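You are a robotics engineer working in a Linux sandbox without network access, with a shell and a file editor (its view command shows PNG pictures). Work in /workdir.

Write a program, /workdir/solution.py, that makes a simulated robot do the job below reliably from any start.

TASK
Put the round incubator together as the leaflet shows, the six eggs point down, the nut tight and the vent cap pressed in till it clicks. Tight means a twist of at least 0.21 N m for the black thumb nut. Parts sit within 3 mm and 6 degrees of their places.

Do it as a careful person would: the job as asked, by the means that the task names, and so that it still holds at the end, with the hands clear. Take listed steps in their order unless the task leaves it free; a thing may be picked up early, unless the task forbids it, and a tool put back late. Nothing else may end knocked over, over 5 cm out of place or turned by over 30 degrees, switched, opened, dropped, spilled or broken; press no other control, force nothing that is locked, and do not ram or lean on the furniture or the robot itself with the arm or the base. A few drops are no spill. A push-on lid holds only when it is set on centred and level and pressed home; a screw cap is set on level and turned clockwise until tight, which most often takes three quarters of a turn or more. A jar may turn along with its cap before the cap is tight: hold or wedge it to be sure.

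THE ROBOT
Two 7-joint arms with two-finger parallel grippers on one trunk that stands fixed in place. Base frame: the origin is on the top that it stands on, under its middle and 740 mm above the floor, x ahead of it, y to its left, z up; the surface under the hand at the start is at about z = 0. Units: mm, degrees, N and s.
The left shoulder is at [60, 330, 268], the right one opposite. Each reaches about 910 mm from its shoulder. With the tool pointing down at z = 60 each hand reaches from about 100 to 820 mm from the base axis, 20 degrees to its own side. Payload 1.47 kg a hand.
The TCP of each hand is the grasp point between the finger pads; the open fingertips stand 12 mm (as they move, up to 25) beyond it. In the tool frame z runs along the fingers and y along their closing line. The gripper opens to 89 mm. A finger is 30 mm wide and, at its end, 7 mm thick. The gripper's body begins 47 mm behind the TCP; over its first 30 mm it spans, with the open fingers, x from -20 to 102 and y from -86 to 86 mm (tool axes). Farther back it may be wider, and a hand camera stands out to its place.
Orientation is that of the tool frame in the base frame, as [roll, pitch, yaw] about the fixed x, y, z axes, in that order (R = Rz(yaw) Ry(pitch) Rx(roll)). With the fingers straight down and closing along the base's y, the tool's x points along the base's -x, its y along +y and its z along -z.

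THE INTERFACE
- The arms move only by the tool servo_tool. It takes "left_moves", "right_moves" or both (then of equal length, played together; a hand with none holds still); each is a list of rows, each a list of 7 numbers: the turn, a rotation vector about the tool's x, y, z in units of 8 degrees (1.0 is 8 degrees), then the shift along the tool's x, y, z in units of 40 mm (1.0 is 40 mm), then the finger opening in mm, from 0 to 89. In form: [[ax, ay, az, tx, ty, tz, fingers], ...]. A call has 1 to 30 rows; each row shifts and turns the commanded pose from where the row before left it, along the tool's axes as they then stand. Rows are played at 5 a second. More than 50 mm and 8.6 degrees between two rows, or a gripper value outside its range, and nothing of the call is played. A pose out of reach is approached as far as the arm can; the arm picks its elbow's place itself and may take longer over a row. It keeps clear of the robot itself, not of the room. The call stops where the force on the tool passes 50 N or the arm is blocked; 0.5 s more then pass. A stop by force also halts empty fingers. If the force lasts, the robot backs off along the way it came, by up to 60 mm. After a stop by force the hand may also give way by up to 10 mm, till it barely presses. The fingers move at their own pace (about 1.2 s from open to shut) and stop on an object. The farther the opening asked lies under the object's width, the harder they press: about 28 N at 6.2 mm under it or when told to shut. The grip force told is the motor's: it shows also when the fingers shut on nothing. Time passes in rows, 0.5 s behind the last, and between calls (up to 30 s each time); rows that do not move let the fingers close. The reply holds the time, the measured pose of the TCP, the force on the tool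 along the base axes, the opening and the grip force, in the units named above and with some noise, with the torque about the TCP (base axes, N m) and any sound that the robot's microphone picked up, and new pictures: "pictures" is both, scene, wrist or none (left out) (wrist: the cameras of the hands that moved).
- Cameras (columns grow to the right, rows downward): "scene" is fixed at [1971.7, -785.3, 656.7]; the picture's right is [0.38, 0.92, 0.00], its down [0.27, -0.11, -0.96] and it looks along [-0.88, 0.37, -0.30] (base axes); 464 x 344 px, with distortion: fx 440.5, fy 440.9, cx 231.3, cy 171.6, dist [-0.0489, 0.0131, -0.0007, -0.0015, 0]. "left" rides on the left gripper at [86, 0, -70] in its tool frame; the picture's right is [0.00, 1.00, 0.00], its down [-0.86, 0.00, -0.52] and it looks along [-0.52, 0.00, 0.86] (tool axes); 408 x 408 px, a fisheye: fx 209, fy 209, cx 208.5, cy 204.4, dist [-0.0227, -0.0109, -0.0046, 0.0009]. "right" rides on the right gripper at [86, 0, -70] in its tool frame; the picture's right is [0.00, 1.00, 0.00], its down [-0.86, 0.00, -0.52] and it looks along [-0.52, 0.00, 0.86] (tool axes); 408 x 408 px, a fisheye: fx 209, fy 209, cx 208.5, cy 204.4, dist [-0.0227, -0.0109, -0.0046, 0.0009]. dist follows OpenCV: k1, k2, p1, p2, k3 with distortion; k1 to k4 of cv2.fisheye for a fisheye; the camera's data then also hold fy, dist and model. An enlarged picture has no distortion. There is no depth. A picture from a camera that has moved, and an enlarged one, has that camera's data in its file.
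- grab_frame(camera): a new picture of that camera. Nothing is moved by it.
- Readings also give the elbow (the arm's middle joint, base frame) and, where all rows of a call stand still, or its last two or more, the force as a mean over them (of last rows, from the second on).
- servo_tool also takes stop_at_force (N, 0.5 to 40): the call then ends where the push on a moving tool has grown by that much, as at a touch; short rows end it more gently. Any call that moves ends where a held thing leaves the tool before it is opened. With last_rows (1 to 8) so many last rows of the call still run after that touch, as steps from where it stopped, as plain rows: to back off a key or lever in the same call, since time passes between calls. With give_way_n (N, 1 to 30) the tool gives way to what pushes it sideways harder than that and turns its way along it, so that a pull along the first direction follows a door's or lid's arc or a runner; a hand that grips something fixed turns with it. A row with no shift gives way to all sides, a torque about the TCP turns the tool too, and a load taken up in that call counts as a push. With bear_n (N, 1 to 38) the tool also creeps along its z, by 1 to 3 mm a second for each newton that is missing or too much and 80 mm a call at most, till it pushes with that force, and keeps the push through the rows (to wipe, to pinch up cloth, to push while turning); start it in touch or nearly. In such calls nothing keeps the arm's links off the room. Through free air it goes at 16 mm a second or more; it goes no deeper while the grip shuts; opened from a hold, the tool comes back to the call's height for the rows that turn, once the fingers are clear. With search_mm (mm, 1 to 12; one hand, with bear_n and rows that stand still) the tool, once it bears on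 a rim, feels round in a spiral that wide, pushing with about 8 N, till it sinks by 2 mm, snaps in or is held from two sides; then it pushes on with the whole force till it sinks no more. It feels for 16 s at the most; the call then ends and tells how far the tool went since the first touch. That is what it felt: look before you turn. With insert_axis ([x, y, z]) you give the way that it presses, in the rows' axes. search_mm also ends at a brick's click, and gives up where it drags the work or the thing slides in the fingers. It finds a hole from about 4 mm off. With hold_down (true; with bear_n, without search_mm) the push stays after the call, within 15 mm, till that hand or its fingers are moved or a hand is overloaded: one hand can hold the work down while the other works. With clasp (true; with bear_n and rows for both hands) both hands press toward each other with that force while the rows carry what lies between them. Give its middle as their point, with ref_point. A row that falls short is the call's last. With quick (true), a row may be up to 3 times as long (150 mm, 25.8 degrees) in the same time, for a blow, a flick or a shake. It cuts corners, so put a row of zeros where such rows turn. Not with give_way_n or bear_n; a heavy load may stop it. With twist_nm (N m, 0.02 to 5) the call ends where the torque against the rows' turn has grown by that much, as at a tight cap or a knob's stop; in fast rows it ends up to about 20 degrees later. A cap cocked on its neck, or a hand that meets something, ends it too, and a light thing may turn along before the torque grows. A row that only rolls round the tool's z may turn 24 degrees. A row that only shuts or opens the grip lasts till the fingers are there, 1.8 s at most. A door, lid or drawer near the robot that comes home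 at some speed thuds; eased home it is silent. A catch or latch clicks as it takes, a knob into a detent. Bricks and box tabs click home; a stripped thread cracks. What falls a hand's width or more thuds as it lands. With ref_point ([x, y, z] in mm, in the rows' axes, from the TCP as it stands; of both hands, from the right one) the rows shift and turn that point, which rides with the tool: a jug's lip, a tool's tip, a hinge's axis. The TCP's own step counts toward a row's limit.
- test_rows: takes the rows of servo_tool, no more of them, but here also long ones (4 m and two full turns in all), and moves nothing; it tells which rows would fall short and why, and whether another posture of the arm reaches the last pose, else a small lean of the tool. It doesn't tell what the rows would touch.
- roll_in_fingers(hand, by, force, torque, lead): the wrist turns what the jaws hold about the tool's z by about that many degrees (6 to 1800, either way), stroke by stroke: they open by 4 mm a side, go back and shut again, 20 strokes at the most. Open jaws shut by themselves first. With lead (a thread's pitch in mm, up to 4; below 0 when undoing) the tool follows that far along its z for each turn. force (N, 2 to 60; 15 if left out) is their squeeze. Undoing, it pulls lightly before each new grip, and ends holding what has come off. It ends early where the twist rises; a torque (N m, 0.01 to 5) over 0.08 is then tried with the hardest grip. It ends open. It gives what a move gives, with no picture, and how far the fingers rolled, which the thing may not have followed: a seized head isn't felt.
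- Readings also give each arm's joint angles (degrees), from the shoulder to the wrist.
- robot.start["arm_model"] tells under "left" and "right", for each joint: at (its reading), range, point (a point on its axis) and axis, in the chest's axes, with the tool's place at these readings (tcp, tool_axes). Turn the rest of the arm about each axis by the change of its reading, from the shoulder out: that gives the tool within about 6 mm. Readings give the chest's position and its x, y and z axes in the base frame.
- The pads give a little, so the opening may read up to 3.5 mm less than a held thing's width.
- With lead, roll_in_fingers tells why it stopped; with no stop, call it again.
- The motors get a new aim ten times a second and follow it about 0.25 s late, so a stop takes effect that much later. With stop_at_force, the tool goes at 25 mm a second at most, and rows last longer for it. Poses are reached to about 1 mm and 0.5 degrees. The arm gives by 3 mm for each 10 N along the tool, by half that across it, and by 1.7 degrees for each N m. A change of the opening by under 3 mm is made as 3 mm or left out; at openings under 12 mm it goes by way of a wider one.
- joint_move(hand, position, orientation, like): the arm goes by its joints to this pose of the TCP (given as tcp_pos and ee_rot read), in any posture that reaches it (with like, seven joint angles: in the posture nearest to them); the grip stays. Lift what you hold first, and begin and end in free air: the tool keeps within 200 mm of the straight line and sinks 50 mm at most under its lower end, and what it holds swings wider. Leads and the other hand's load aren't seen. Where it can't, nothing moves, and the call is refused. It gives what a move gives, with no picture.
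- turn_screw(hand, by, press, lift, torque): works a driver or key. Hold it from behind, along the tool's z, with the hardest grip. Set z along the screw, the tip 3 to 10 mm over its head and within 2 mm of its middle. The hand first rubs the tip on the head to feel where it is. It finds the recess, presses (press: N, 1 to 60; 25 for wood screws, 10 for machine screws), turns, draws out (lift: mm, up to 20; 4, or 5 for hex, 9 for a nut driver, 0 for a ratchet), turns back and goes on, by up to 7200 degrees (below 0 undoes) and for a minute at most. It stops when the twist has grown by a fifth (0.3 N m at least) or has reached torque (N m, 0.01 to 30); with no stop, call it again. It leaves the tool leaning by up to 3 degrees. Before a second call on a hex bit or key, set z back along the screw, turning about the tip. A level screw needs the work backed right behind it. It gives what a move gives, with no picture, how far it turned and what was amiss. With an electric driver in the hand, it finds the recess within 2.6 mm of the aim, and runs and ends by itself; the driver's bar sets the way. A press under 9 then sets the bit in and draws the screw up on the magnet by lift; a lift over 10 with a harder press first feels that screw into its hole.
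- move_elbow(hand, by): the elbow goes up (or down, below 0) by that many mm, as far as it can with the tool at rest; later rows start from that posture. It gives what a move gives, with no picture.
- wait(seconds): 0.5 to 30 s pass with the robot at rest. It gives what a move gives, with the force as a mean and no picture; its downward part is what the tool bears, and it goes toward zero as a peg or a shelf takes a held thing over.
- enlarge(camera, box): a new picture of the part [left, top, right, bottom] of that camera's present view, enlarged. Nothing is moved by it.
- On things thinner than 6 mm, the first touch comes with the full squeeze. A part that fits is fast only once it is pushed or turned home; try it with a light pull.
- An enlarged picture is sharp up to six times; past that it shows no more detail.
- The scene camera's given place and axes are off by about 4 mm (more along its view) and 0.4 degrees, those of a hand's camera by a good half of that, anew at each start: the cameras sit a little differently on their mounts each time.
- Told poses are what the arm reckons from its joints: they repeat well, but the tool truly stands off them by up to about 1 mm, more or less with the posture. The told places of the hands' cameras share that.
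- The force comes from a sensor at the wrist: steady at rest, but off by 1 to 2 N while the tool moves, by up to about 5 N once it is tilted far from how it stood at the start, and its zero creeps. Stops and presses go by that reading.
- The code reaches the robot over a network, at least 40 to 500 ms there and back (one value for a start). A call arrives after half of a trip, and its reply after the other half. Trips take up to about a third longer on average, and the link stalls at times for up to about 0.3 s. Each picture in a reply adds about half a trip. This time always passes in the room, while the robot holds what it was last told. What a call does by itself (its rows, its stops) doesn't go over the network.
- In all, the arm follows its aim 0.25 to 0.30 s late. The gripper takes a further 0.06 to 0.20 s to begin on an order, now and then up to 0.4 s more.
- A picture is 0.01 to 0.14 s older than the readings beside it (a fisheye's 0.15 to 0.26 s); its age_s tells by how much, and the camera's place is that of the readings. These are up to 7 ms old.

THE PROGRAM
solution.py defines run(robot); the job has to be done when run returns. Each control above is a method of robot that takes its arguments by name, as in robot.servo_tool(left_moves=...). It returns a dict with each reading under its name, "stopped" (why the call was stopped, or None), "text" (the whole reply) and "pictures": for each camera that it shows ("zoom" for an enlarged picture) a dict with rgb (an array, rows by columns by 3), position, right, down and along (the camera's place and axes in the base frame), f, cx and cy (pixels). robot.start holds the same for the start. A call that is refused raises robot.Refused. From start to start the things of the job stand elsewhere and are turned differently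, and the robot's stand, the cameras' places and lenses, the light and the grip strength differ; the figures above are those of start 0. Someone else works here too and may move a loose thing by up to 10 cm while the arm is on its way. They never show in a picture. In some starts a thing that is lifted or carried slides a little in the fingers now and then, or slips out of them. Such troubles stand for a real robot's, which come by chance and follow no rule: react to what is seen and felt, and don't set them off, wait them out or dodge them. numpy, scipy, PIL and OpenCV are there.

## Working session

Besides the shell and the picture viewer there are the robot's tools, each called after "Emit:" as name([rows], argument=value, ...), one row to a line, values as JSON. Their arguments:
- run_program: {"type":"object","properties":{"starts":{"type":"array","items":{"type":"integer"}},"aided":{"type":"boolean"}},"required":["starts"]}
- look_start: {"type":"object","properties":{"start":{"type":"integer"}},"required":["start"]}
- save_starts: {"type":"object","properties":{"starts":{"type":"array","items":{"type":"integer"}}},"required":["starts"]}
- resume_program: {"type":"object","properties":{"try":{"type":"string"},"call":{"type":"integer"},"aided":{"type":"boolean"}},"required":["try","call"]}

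Start 0 reads:
t: 0.0
left_tcp_pos: [462.7, -4.3, 354.4]
left_ee_rot: [180.0, 0.1, 180.0]
left_wrist_force: [0.0, 0.0, 0.0]
left_ft_torque: [0.0, 0.0, 0.0]
left_gripper_width: 88.8
left_grip_force: 0.0
left_joint angles: [45.6, 9.5, -6.7, 84.7, 1.1, 85.8, -141.0]
left_elbow: [133.9, 263.1, 548.0]
right_tcp_pos: [665.1, -329.9, 216.2]
right_ee_rot: [-180.0, 0.0, -180.0]
right_wrist_force: [0.0, 0.0, 0.0]
right_ft_torque: [0.0, 0.0, 0.0]
right_gripper_width: 88.8
right_grip_force: 0.1
right_joint angles: [36.8, 37.5, -52.7, 81.1, 30.0, 75.9, 162.8]
right_elbow: [248.1, -241.1, 481.0]
chest position: [0.0, -0.0, 267.9]
chest axes: [[1.0, 0.0, 0.0], [0.0, 1.0, 0.0], [0.0, 0.0, 1.0]]
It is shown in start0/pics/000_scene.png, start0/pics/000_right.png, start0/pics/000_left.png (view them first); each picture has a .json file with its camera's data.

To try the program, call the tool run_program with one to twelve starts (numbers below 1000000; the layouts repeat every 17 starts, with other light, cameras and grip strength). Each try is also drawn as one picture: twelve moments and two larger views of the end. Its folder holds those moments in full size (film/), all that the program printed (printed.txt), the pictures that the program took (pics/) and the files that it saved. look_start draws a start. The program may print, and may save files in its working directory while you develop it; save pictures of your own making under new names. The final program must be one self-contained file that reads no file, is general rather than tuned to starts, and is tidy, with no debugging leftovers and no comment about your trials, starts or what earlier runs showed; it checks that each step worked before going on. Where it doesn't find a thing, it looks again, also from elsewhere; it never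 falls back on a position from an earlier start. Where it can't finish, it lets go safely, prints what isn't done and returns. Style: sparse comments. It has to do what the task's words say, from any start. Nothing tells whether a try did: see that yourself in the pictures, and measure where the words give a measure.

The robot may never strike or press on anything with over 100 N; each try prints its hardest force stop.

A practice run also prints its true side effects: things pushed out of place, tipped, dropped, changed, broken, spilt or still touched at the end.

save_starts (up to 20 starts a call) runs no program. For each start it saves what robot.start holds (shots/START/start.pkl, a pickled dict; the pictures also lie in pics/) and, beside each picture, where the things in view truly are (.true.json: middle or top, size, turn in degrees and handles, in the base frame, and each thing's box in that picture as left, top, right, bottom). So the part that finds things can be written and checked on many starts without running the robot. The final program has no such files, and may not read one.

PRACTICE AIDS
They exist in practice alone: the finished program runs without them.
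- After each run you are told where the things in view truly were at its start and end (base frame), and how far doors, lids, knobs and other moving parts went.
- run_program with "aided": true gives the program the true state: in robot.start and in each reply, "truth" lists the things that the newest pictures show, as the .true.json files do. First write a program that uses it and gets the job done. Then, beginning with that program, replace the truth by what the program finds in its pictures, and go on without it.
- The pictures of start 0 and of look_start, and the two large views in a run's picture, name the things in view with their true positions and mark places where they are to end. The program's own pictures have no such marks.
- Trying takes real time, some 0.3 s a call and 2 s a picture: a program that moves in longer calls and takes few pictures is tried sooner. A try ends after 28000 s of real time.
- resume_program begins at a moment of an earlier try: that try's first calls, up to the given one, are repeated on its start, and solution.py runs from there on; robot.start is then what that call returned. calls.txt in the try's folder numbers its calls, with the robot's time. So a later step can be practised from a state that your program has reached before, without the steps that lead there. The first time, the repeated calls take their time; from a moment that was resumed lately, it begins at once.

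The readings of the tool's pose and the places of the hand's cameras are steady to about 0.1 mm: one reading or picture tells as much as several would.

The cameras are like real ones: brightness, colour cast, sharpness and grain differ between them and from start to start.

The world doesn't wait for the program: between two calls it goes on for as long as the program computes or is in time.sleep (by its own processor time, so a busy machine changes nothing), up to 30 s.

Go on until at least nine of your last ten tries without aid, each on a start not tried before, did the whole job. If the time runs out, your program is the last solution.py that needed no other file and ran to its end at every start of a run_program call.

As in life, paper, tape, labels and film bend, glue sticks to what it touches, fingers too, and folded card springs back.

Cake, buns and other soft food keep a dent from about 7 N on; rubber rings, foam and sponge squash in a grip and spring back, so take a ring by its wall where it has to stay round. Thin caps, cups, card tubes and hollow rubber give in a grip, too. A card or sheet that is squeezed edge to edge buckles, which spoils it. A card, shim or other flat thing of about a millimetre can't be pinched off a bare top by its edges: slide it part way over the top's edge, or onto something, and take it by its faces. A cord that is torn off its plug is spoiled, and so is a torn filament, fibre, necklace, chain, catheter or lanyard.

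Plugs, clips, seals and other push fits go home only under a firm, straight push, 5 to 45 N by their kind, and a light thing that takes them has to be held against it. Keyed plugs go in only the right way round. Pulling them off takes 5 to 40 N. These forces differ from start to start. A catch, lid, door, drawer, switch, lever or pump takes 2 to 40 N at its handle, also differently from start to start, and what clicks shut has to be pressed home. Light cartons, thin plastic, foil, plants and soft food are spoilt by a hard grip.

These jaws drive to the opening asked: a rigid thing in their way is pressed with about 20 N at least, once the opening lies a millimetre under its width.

```bash
cd /workdir; ls -laR . | head -50; cat start0/pics/*.json; nproc; free -g; python3 -c "import cv2, numpy, scipy; print(cv2.__version__, numpy.__version__, scipy.__version__)"; python3 --version; pip list 2>/dev/null
```

```text
.:
total 16
drwxr-xr-x  4 agent agent 4096 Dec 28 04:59 .
drwxr-xr-x 22 root  root  4096 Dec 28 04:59 ..
drwxr-xr-x  2 agent agent 4096 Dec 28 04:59 pics
drwxr-xr-x  3 agent agent 4096 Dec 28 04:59 start0

./pics:
total 8
drwxr-xr-x 2 agent agent 4096 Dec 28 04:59 .
drwxr-xr-x 4 agent agent 4096 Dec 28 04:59 ..

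./start0:
total 12
drwxr-xr-x 3 agent agent 4096 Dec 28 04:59 .
drwxr-xr-x 4 agent agent 4096 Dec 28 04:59 ..
drwxr-xr-x 2 agent agent 4096 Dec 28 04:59 pics

./start0/pics:
total 764
drwxr-xr-x 2 agent agent   4096 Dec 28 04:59 .
drwxr-xr-x 3 agent agent   4096 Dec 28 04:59 ..
-rw-r--r-- 1 agent agent    269 Jan  1  1970 000_left.json
-rw-r--r-- 1 agent agent 278236 Jan  1  1970 000_left.png
-rw-r--r-- 1 agent agent    270 Jan  1  1970 000_right.json
-rw-r--r-- 1 agent agent 224097 Jan  1  1970 000_right.png
-rw-r--r-- 1 agent agent    276 Jan  1  1970 000_scene.json
-rw-r--r-- 1 agent agent 256126 Jan  1  1970 000_scene.png
{"position": [376.6, -2.9, 423.3], "right": [0.0005, 1.0, 0.0021], "down": [0.8556, -0.0016, 0.5177], "along": [0.5177, 0.0015, -0.8556], "f": 209.0, "cx": 208.5, "cy": 204.4, "fy": 209.0, "dist": [-0.0227, -0.0109, -0.0046, 0.0009], "model": "fisheye", "age_s": 0.196}{"position": [580.4, -330.5, 286.5], "right": [0.0009, 1.0, 0.0024], "down": [0.8559, -0.002, 0.5171], "along": [0.5171, 0.0017, -0.8559], "f": 209.0, "cx": 208.5, "cy": 204.4, "fy": 209.0, "dist": [-0.0227, -0.0109, -0.0046, 0.0009], "model": "fisheye", "age_s": 0.228}{"position": [1971.7, -785.3, 656.7], "right": [0.3839, 0.9234, 0.0], "down": [0.2727, -0.1134, -0.9554], "along": [-0.8822, 0.3668, -0.2954], "f": 440.5, "cx": 231.3, "cy": 171.6, "fy": 440.9, "dist": [-0.0489, 0.0131, -0.0007, -0.0015, 0], "model": "radial", "age_s": 0.096}2
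               total        used        free      shared  buff/cache   available
Mem:               3           0           3           0           0           3
Swap:              0           0           0
4.12.0 2.3.5 1.16.1
Python 3.13.15
```

View /workdir/start0/pics/000_scene.png

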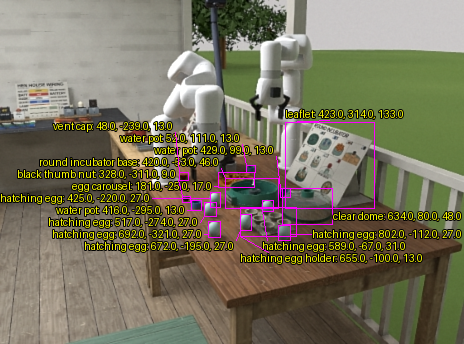

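View /workdir/start0/pics/000_right.png

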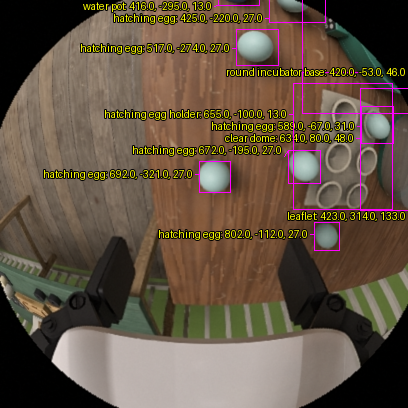

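View /workdir/start0/pics/000_left.png

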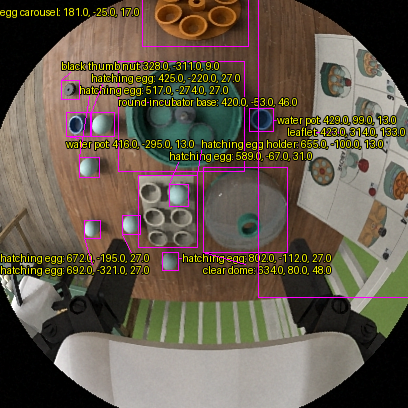

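Emit:
save_starts(starts=[0,1,2,3,4,5,6,7,8,9,10,11,12,13,14,15,16])

```text
shots/0: start.pkl, pics/000_scene.true.json, pics/000_right.true.json, pics/000_left.true.json
shots/1: start.pkl, pics/000_scene.true.json, pics/000_right.true.json, pics/000_left.true.json
shots/2: start.pkl, pics/000_scene.true.json, pics/000_right.true.json, pics/000_left.true.json
shots/3: start.pkl, pics/000_scene.true.json, pics/000_right.true.json, pics/000_left.true.json
shots/4: start.pkl, pics/000_scene.true.json, pics/000_right.true.json, pics/000_left.true.json
shots/5: start.pkl, pics/000_scene.true.json, pics/000_right.true.json, pics/000_left.true.json
shots/6: start.pkl, pics/000_scene.true.json, pics/000_right.true.json, pics/000_left.true.json
shots/7: start.pkl, pics/000_scene.true.json, pics/000_right.true.json, pics/000_left.true.json
shots/8: start.pkl, pics/000_scene.true.json, pics/000_right.true.json, pics/000_left.true.json
shots/9: start.pkl, pics/000_scene.true.json, pics/000_right.true.json, pics/000_left.true.json
shots/10: start.pkl, pics/000_scene.true.json, pics/000_right.true.json, pics/000_left.true.json
shots/11: start.pkl, pics/000_scene.true.json, pics/000_right.true.json, pics/000_left.true.json
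shots/12: start.pkl, pics/000_scene.true.json, pics/000_right.true.json, pics/000_left.true.json
shots/13: start.pkl, pics/000_scene.true.json, pics/000_right.true.json, pics/000_left.true.json
shots/14: start.pkl, pics/000_scene.true.json, pics/000_right.true.json, pics/000_left.true.json
shots/15: start.pkl, pics/000_scene.true.json, pics/000_right.true.json, pics/000_left.true.json
shots/16: start.pkl, pics/000_scene.true.json, pics/000_right.true.json, pics/000_left.true.json
```

Emit:
look_start(start=1)

```text
t: 0.0
left_tcp_pos: [374.0, 272.8, 343.0]
left_ee_rot: [180.0, -0.1, -179.8]
left_wrist_force: [0.0, 0.0, 0.0]
left_ft_torque: [0.0, 0.0, 0.0]
left_gripper_width: 88.9
left_grip_force: 0.0
left_joint angles: [50.6, -36.5, -28.2, 125.8, -16.3, 87.5, -151.8]
left_elbow: [-8.0, 452.0, 531.1]
right_tcp_pos: [462.6, -8.2, 342.8]
right_ee_rot: [-180.0, 0.0, -180.0]
right_wrist_force: [0.0, 0.0, 0.0]
right_ft_torque: [0.0, 0.0, 0.0]
right_gripper_width: 88.9
right_grip_force: 0.0
right_joint angles: [28.5, 7.6, 11.1, 89.0, -1.5, 83.5, -140.4]
right_elbow: [134.0, -278.1, 552.0]
chest position: [0.1, 0.1, 268.0]
chest axes: [[1.0, 0.0004, 0.0], [-0.0004, 1.0, 0.0], [0.0, 0.0, 1.0]]
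pictures: runs/002_start1/pics/000_scene.png, runs/002_start1/pics/000_right.png, runs/002_start1/pics/000_left.png
```

```bash
cd /workdir; ls -R shots/0 runs; cat shots/0/pics/000_scene.true.json; echo; cat shots/0/pics/000_left.true.json; python3 -c "
import pickle
s=pickle.load(open('shots/0/start.pkl','rb'))
for k,v in s.items():
    if k=='pictures':
        for c,p in v.items(): print(c,{a:(b if a!='rgb' else b.shape) for a,b in p.items()})
    else: print(k,v)
"
```

```text
runs:
002_start1

runs/002_start1:
pics

runs/002_start1/pics:
000_left.json
000_left.png
000_right.json
000_right.png
000_scene.json
000_scene.png

shots/0:
pics
start.pkl

shots/0/pics:
000_left.json
000_left.png
000_left.true.json
000_right.json
000_right.png
000_right.true.json
000_scene.json
000_scene.png
000_scene.true.json
{"time_s": 0.0, "things": [{"name": "round incubator base", "centre": [420.0, -53.0, 46.0], "size": [200.0, 216.0, 92.0], "yaw": 0.0, "tilt": 0, "foot_top_z": [0.0, 92.0], "box": [225, 178, 278, 208]}, {"name": "water pot", "centre": [429.0, 99.0, 13.0], "size": [42.0, 42.0, 25.0], "yaw": -82.0, "tilt": 0, "foot_top_z": [0.0, 25.0], "box": [280, 188, 290, 197]}, {"name": "water pot", "centre": [416.0, -295.0, 13.0], "size": [42.0, 42.0, 25.0], "yaw": 166.0, "tilt": 0, "foot_top_z": [0.0, 25.0], "box": [191, 200, 201, 210]}, {"name": "water pot", "centre": [52.0, 111.0, 13.0], "size": [42.0, 42.0, 25.0], "yaw": 13.0, "tilt": 0, "foot_top_z": [0.0, 25.0], "box": [246, 165, 255, 172]}, {"name": "egg carousel", "centre": [181.0, -25.0, 17.0], "size": [170.0, 167.0, 34.0], "yaw": -7.0, "tilt": 0, "foot_top_z": [0.0, 34.0], "box": [218, 172, 254, 187]}, {"name": "hatching egg", "centre": [589.0, -67.0, 31.0], "size": [42.0, 42.0, 55.0], "yaw": 0.0, "tilt": 0, "foot_top_z":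 [4.0, 59.0], "box": [262, 200, 273, 211]}, {"name": "hatching egg", "centre": [672.0, -195.0, 27.0], "size": [42.0, 42.0, 55.0], "yaw": 57.0, "tilt": 0, "foot_top_z": [0.0, 55.0], "box": [240, 214, 251, 230]}, {"name": "hatching egg", "centre": [517.0, -274.0, 27.0], "size": [42.0, 42.0, 55.0], "yaw": -169.0, "tilt": 0, "foot_top_z": [0.0, 55.0], "box": [204, 202, 216, 216]}, {"name": "hatching egg", "centre": [802.0, -112.0, 27.0], "size": [42.0, 42.0, 55.0], "yaw": -90.0, "tilt": 0, "foot_top_z": [0.0, 55.0], "box": [278, 225, 290, 240]}, {"name": "hatching egg", "centre": [692.0, -321.0, 27.0], "size": [42.0, 42.0, 55.0], "yaw": 13.0, "tilt": 0, "foot_top_z": [0.0, 55.0], "box": [208, 221, 220, 237]}, {"name": "hatching egg", "centre": [425.0, -220.0, 27.0], "size": [42.0, 42.0, 55.0], "yaw": -91.0, "tilt": 0, "foot_top_z": [0.0, 55.0], "box": [210, 192, 220, 207]}, {"name": "clear dome", "centre": [634.0, 80.0, 48.0], "size": [189.0, 189.0, 95.0], "yaw": -1.0, "tilt": 0, "foot_top_z": [0.0, 95.0], "box": [282, 188, 332, 224]}, {"name": "black thumb nut", "centre": [328.0, -311.0, 9.0], "size": [31.0, 31.0, 18.0], "yaw": 57.0, "tilt": 0, "foot_top_z": [0.0, 18.0], "box": [182, 196, 190, 202]}, {"name": "vent cap", "centre": [48.0, -239.0, 13.0], "size": [40.0, 40.0, 26.0], "yaw": 148.0, "tilt": 0, "foot_top_z": [0.0, 26.0], "box": [179, 172, 188, 180]}, {"name": "hatching egg holder", "centre": [655.0, -100.0, 13.0], "size": [196.0, 128.0, 26.0], "yaw": 0.0, "tilt": 0, "foot_top_z": [0.0, 26.0], "box": [240, 207, 296, 236]}, {"name": "leaflet", "centre": [423.0, 314.0, 133.0], "size": [420.0, 193.0, 265.0], "yaw": 0.0, "tilt": 0, "foot_top_z": [0.0, 265.0], "box": [285, 122, 374, 208]}]}
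{"time_s": 0.0, "things": [{"name": "round incubator base", "centre": [420.0, -53.0, 46.0], "size": [200.0, 216.0, 92.0], "yaw": 0.0, "tilt": 0, "foot_top_z": [0.0, 92.0], "box": [118, 61, 244, 171]}, {"name": "water pot", "centre": [429.0, 99.0, 13.0], "size": [42.0, 42.0, 25.0], "yaw": -82.0, "tilt": 0, "foot_top_z": [0.0, 25.0], "box": [249, 108, 273, 131]}, {"name": "water pot", "centre": [416.0, -295.0, 13.0], "size": [42.0, 42.0, 25.0], "yaw": 166.0, "tilt": 0, "foot_top_z": [0.0, 25.0], "box": [66, 112, 90, 136]}, {"name": "water pot", "centre": [52.0, 111.0, 13.0], "size": [42.0, 42.0, 25.0], "yaw": 13.0, "tilt": 0, "foot_top_z": [0.0, 25.0]}, {"name": "egg carousel", "centre": [181.0, -25.0, 17.0], "size": [170.0, 167.0, 34.0], "yaw": -7.0, "tilt": 0, "foot_top_z": [0.0, 34.0], "box": [142, -19, 248, 46]}, {"name": "hatching egg", "centre": [589.0, -67.0, 31.0], "size": [42.0, 42.0, 55.0], "yaw": 0.0, "tilt": 0, "foot_top_z": [4.0, 59.0], "box": [169, 184, 188, 206]}, {"name": "hatching egg", "centre": [672.0, -195.0, 27.0], "size": [42.0, 42.0, 55.0], "yaw": 57.0, "tilt": 0, "foot_top_z": [0.0, 55.0], "box": [122, 215, 140, 234]}, {"name": "hatching egg", "centre": [517.0, -274.0, 27.0], "size": [42.0, 42.0, 55.0], "yaw": -169.0, "tilt": 0, "foot_top_z": [0.0, 55.0], "box": [79, 157, 99, 177]}, {"name": "hatching egg", "centre": [802.0, -112.0, 27.0], "size": [42.0, 42.0, 55.0], "yaw": -90.0, "tilt": 0, "foot_top_z": [0.0, 55.0], "box": [162, 252, 178, 270]}, {"name": "hatching egg", "centre": [692.0, -321.0, 27.0], "size": [42.0, 42.0, 55.0], "yaw": 13.0, "tilt": 0, "foot_top_z": [0.0, 55.0], "box": [84, 220, 100, 238]}, {"name": "hatching egg", "centre": [425.0, -220.0, 27.0], "size": [42.0, 42.0, 55.0], "yaw": -91.0, "tilt": 0, "foot_top_z": [0.0, 55.0], "box":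 [91, 112, 114, 136]}, {"name": "clear dome", "centre": [634.0, 80.0, 48.0], "size": [189.0, 189.0, 95.0], "yaw": -1.0, "tilt": 0, "foot_top_z": [0.0, 95.0], "box": [203, 167, 287, 252]}, {"name": "black thumb nut", "centre": [328.0, -311.0, 9.0], "size": [31.0, 31.0, 18.0], "yaw": 57.0, "tilt": 0, "foot_top_z": [0.0, 18.0], "box": [61, 80, 79, 99]}, {"name": "vent cap", "centre": [48.0, -239.0, 13.0], "size": [40.0, 40.0, 26.0], "yaw": 148.0, "tilt": 0, "foot_top_z": [0.0, 26.0]}, {"name": "hatching egg holder", "centre": [655.0, -100.0, 13.0], "size": [196.0, 128.0, 26.0], "yaw": 0.0, "tilt": 0, "foot_top_z": [0.0, 26.0], "box": [138, 175, 197, 247]}, {"name": "leaflet", "centre": [423.0, 314.0, 133.0], "size": [420.0, 193.0, 265.0], "yaw": 0.0, "tilt": 0, "foot_top_z": [0.0, 265.0], "box": [258, -9, 428, 297]}]}stopped None
text t: 0.0
left_tcp_pos: [462.7, -4.3, 354.4]
left_ee_rot: [180.0, 0.1, 180.0]
left_wrist_force: [0.0, 0.0, 0.0]
left_ft_torque: [0.0, 0.0, 0.0]
left_gripper_width: 88.8
left_grip_force: 0.0
left_joint angles: [45.6, 9.5, -6.7, 84.7, 1.1, 85.8, -141.0]
left_elbow: [133.9, 263.1, 548.0]
right_tcp_pos: [665.1, -329.9, 216.2]
right_ee_rot: [-180.0, 0.0, -180.0]
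right_wrist_force: [0.0, 0.0, 0.0]
right_ft_torque: [0.0, 0.0, 0.0]
right_gripper_width: 88.8
right_grip_force: 0.1
right_joint angles: [36.8, 37.5, -52.7, 81.1, 30.0, 75.9, 162.8]
right_elbow: [248.1, -241.1, 481.0]
chest position: [0.0, -0.0, 267.9]
chest axes: [[1.0, 0.0, 0.0], [0.0, 1.0, 0.0], [0.0, 0.0, 1.0]]
t 0.0
left_tcp_pos [462.7, -4.3, 354.4]
left_ee_rot [180.0, 0.1, 180.0]
left_wrist_force [0.0, 0.0, 0.0]
left_ft_torque [0.0, 0.0, 0.0]
left_gripper_width 88.8
left_grip_force 0.0
left_joint angles [45.6, 9.5, -6.7, 84.7, 1.1, 85.8, -141.0]
left_elbow [133.9, 263.1, 548.0]
right_tcp_pos [665.1, -329.9, 216.2]
right_ee_rot [-180.0, 0.0, -180.0]
right_wrist_force [0.0, 0.0, 0.0]
right_ft_torque [0.0, 0.0, 0.0]
right_gripper_width 88.8
right_grip_force 0.1
right_joint angles [36.8, 37.5, -52.7, 81.1, 30.0, 75.9, 162.8]
right_elbow [248.1, -241.1, 481.0]
chest position [0.0, -0.0, 267.9]
chest axes [[1.0, 0.0, 0.0], [0.0, 1.0, 0.0], [0.0, 0.0, 1.0]]
scene {'position': array([1971.7, -785.3,  656.7]), 'right': array([0.3839, 0.9234, 0.    ]), 'down': array([ 0.2727, -0.1134, -0.9554]), 'along': array([-0.8822,  0.3668, -0.2954]), 'f': 440.5, 'cx': 231.3, 'cy': 171.6, 'fy': 440.9, 'dist': array([-0.0489,  0.0131, -0.0007, -0.0015,  0.    ]), 'model': 'radial', 'age_s': 0.096, 'rgb': (344, 464, 3)}
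right {'position': array([ 580.4, -330.5,  286.5]), 'right': array([9.0e-04, 1.0e+00, 2.4e-03]), 'down': array([ 0.8559, -0.002 ,  0.5171]), 'along': array([ 0.5171,  0.0017, -0.8559]), 'f': 209.0, 'cx': 208.5, 'cy': 204.4, 'fy': 209.0, 'dist': array([-0.0227, -0.0109, -0.0046,  0.0009]), 'model': 'fisheye', 'age_s': 0.228, 'rgb': (408, 408, 3)}
left {'position': array([376.6,  -2.9, 423.3]), 'right': array([5.0e-04, 1.0e+00, 2.1e-03]), 'down': array([ 0.8556, -0.0016,  0.5177]), 'along': array([ 0.5177,  0.0015, -0.8556]), 'f': 209.0, 'cx': 208.5, 'cy': 204.4, 'fy': 209.0, 'dist': array([-0.0227, -0.0109, -0.0046,  0.0009]), 'model': 'fisheye', 'age_s': 0.196, 'rgb': (408, 408, 3)}
arm_model {'left': {'at': [45.62, 9.49, -6.69, 84.7, 1.08, 85.8, -141.05], 'range': [[-175.0, 175.0], [-116.0, 118.0], [-175.0, 175.0], [-3.0, 181.0], [-175.0, 175.0], [-95.0, 178.0], [-175.0, 175.0]], 'point': [[60.0, 330.0, 0.0], [60.0, 330.0, 0.0], [93.8, 295.5, 289.0], [134.1, 263.0, 280.4], [403.3, 43.7, 333.1], [403.3, 43.7, 333.1], [462.5, -4.1, 236.2]], 'axis': [[0.0, 0.0, -1.0], [0.7147, 0.6995, 0.0], [-0.1153, 0.1178, -0.9863], [0.6294, 0.7769, 0.0192], [-0.7759, 0.6268, 0.072], [0.6285, 0.7778, 0.0005], [-0.0013, 0.0004, 1.0]], 'slides': [False, False, False, False, False, False, False], 'tcp': [462.7, -4.2, 86.4], 'tool_axes': [[-1.0, -0.0003, -0.0013], [-0.0003, 1.0, -0.0004], [0.0013, -0.0004, -1.0]]}, 'right': {'at': [36.85, 37.54, -52.67, 81.12, 29.98, 75.93, 162.77], 'range': [[-175.0, 175.0], [-116.0, 118.0], [-175.0, 175.0], [-3.0, 181.0], [-175.0, 175.0], [-95.0, 178.0], [-175.0, 175.0]], 'point': [[60.0, -330.0, 0.0], [60.0, -330.0, 0.0], [202.9, -222.9, 232.4], [248.1, -241.2, 213.0], [592.5, -307.4, 195.0], [592.5, -307.4, 195.0], [665.1, -329.9, 98.0]], 'axis': [[0.0,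 0.0, 1.0], [-0.5997, 0.8002, 0.0], [0.4876, 0.3654, 0.7929], [0.1408, 0.8634, -0.4845], [0.9266, -0.2873, -0.2427], [0.2962, 0.9551, 0.0002], [0.0005, 0.0001, -1.0]], 'slides': [False, False, False, False, False, False, False], 'tcp': [665.2, -329.9, -51.8], 'tool_axes': [[-1.0, 0.0001, -0.0005], [0.0001, 1.0, 0.0001], [0.0005, 0.0001, -1.0]]}}
```

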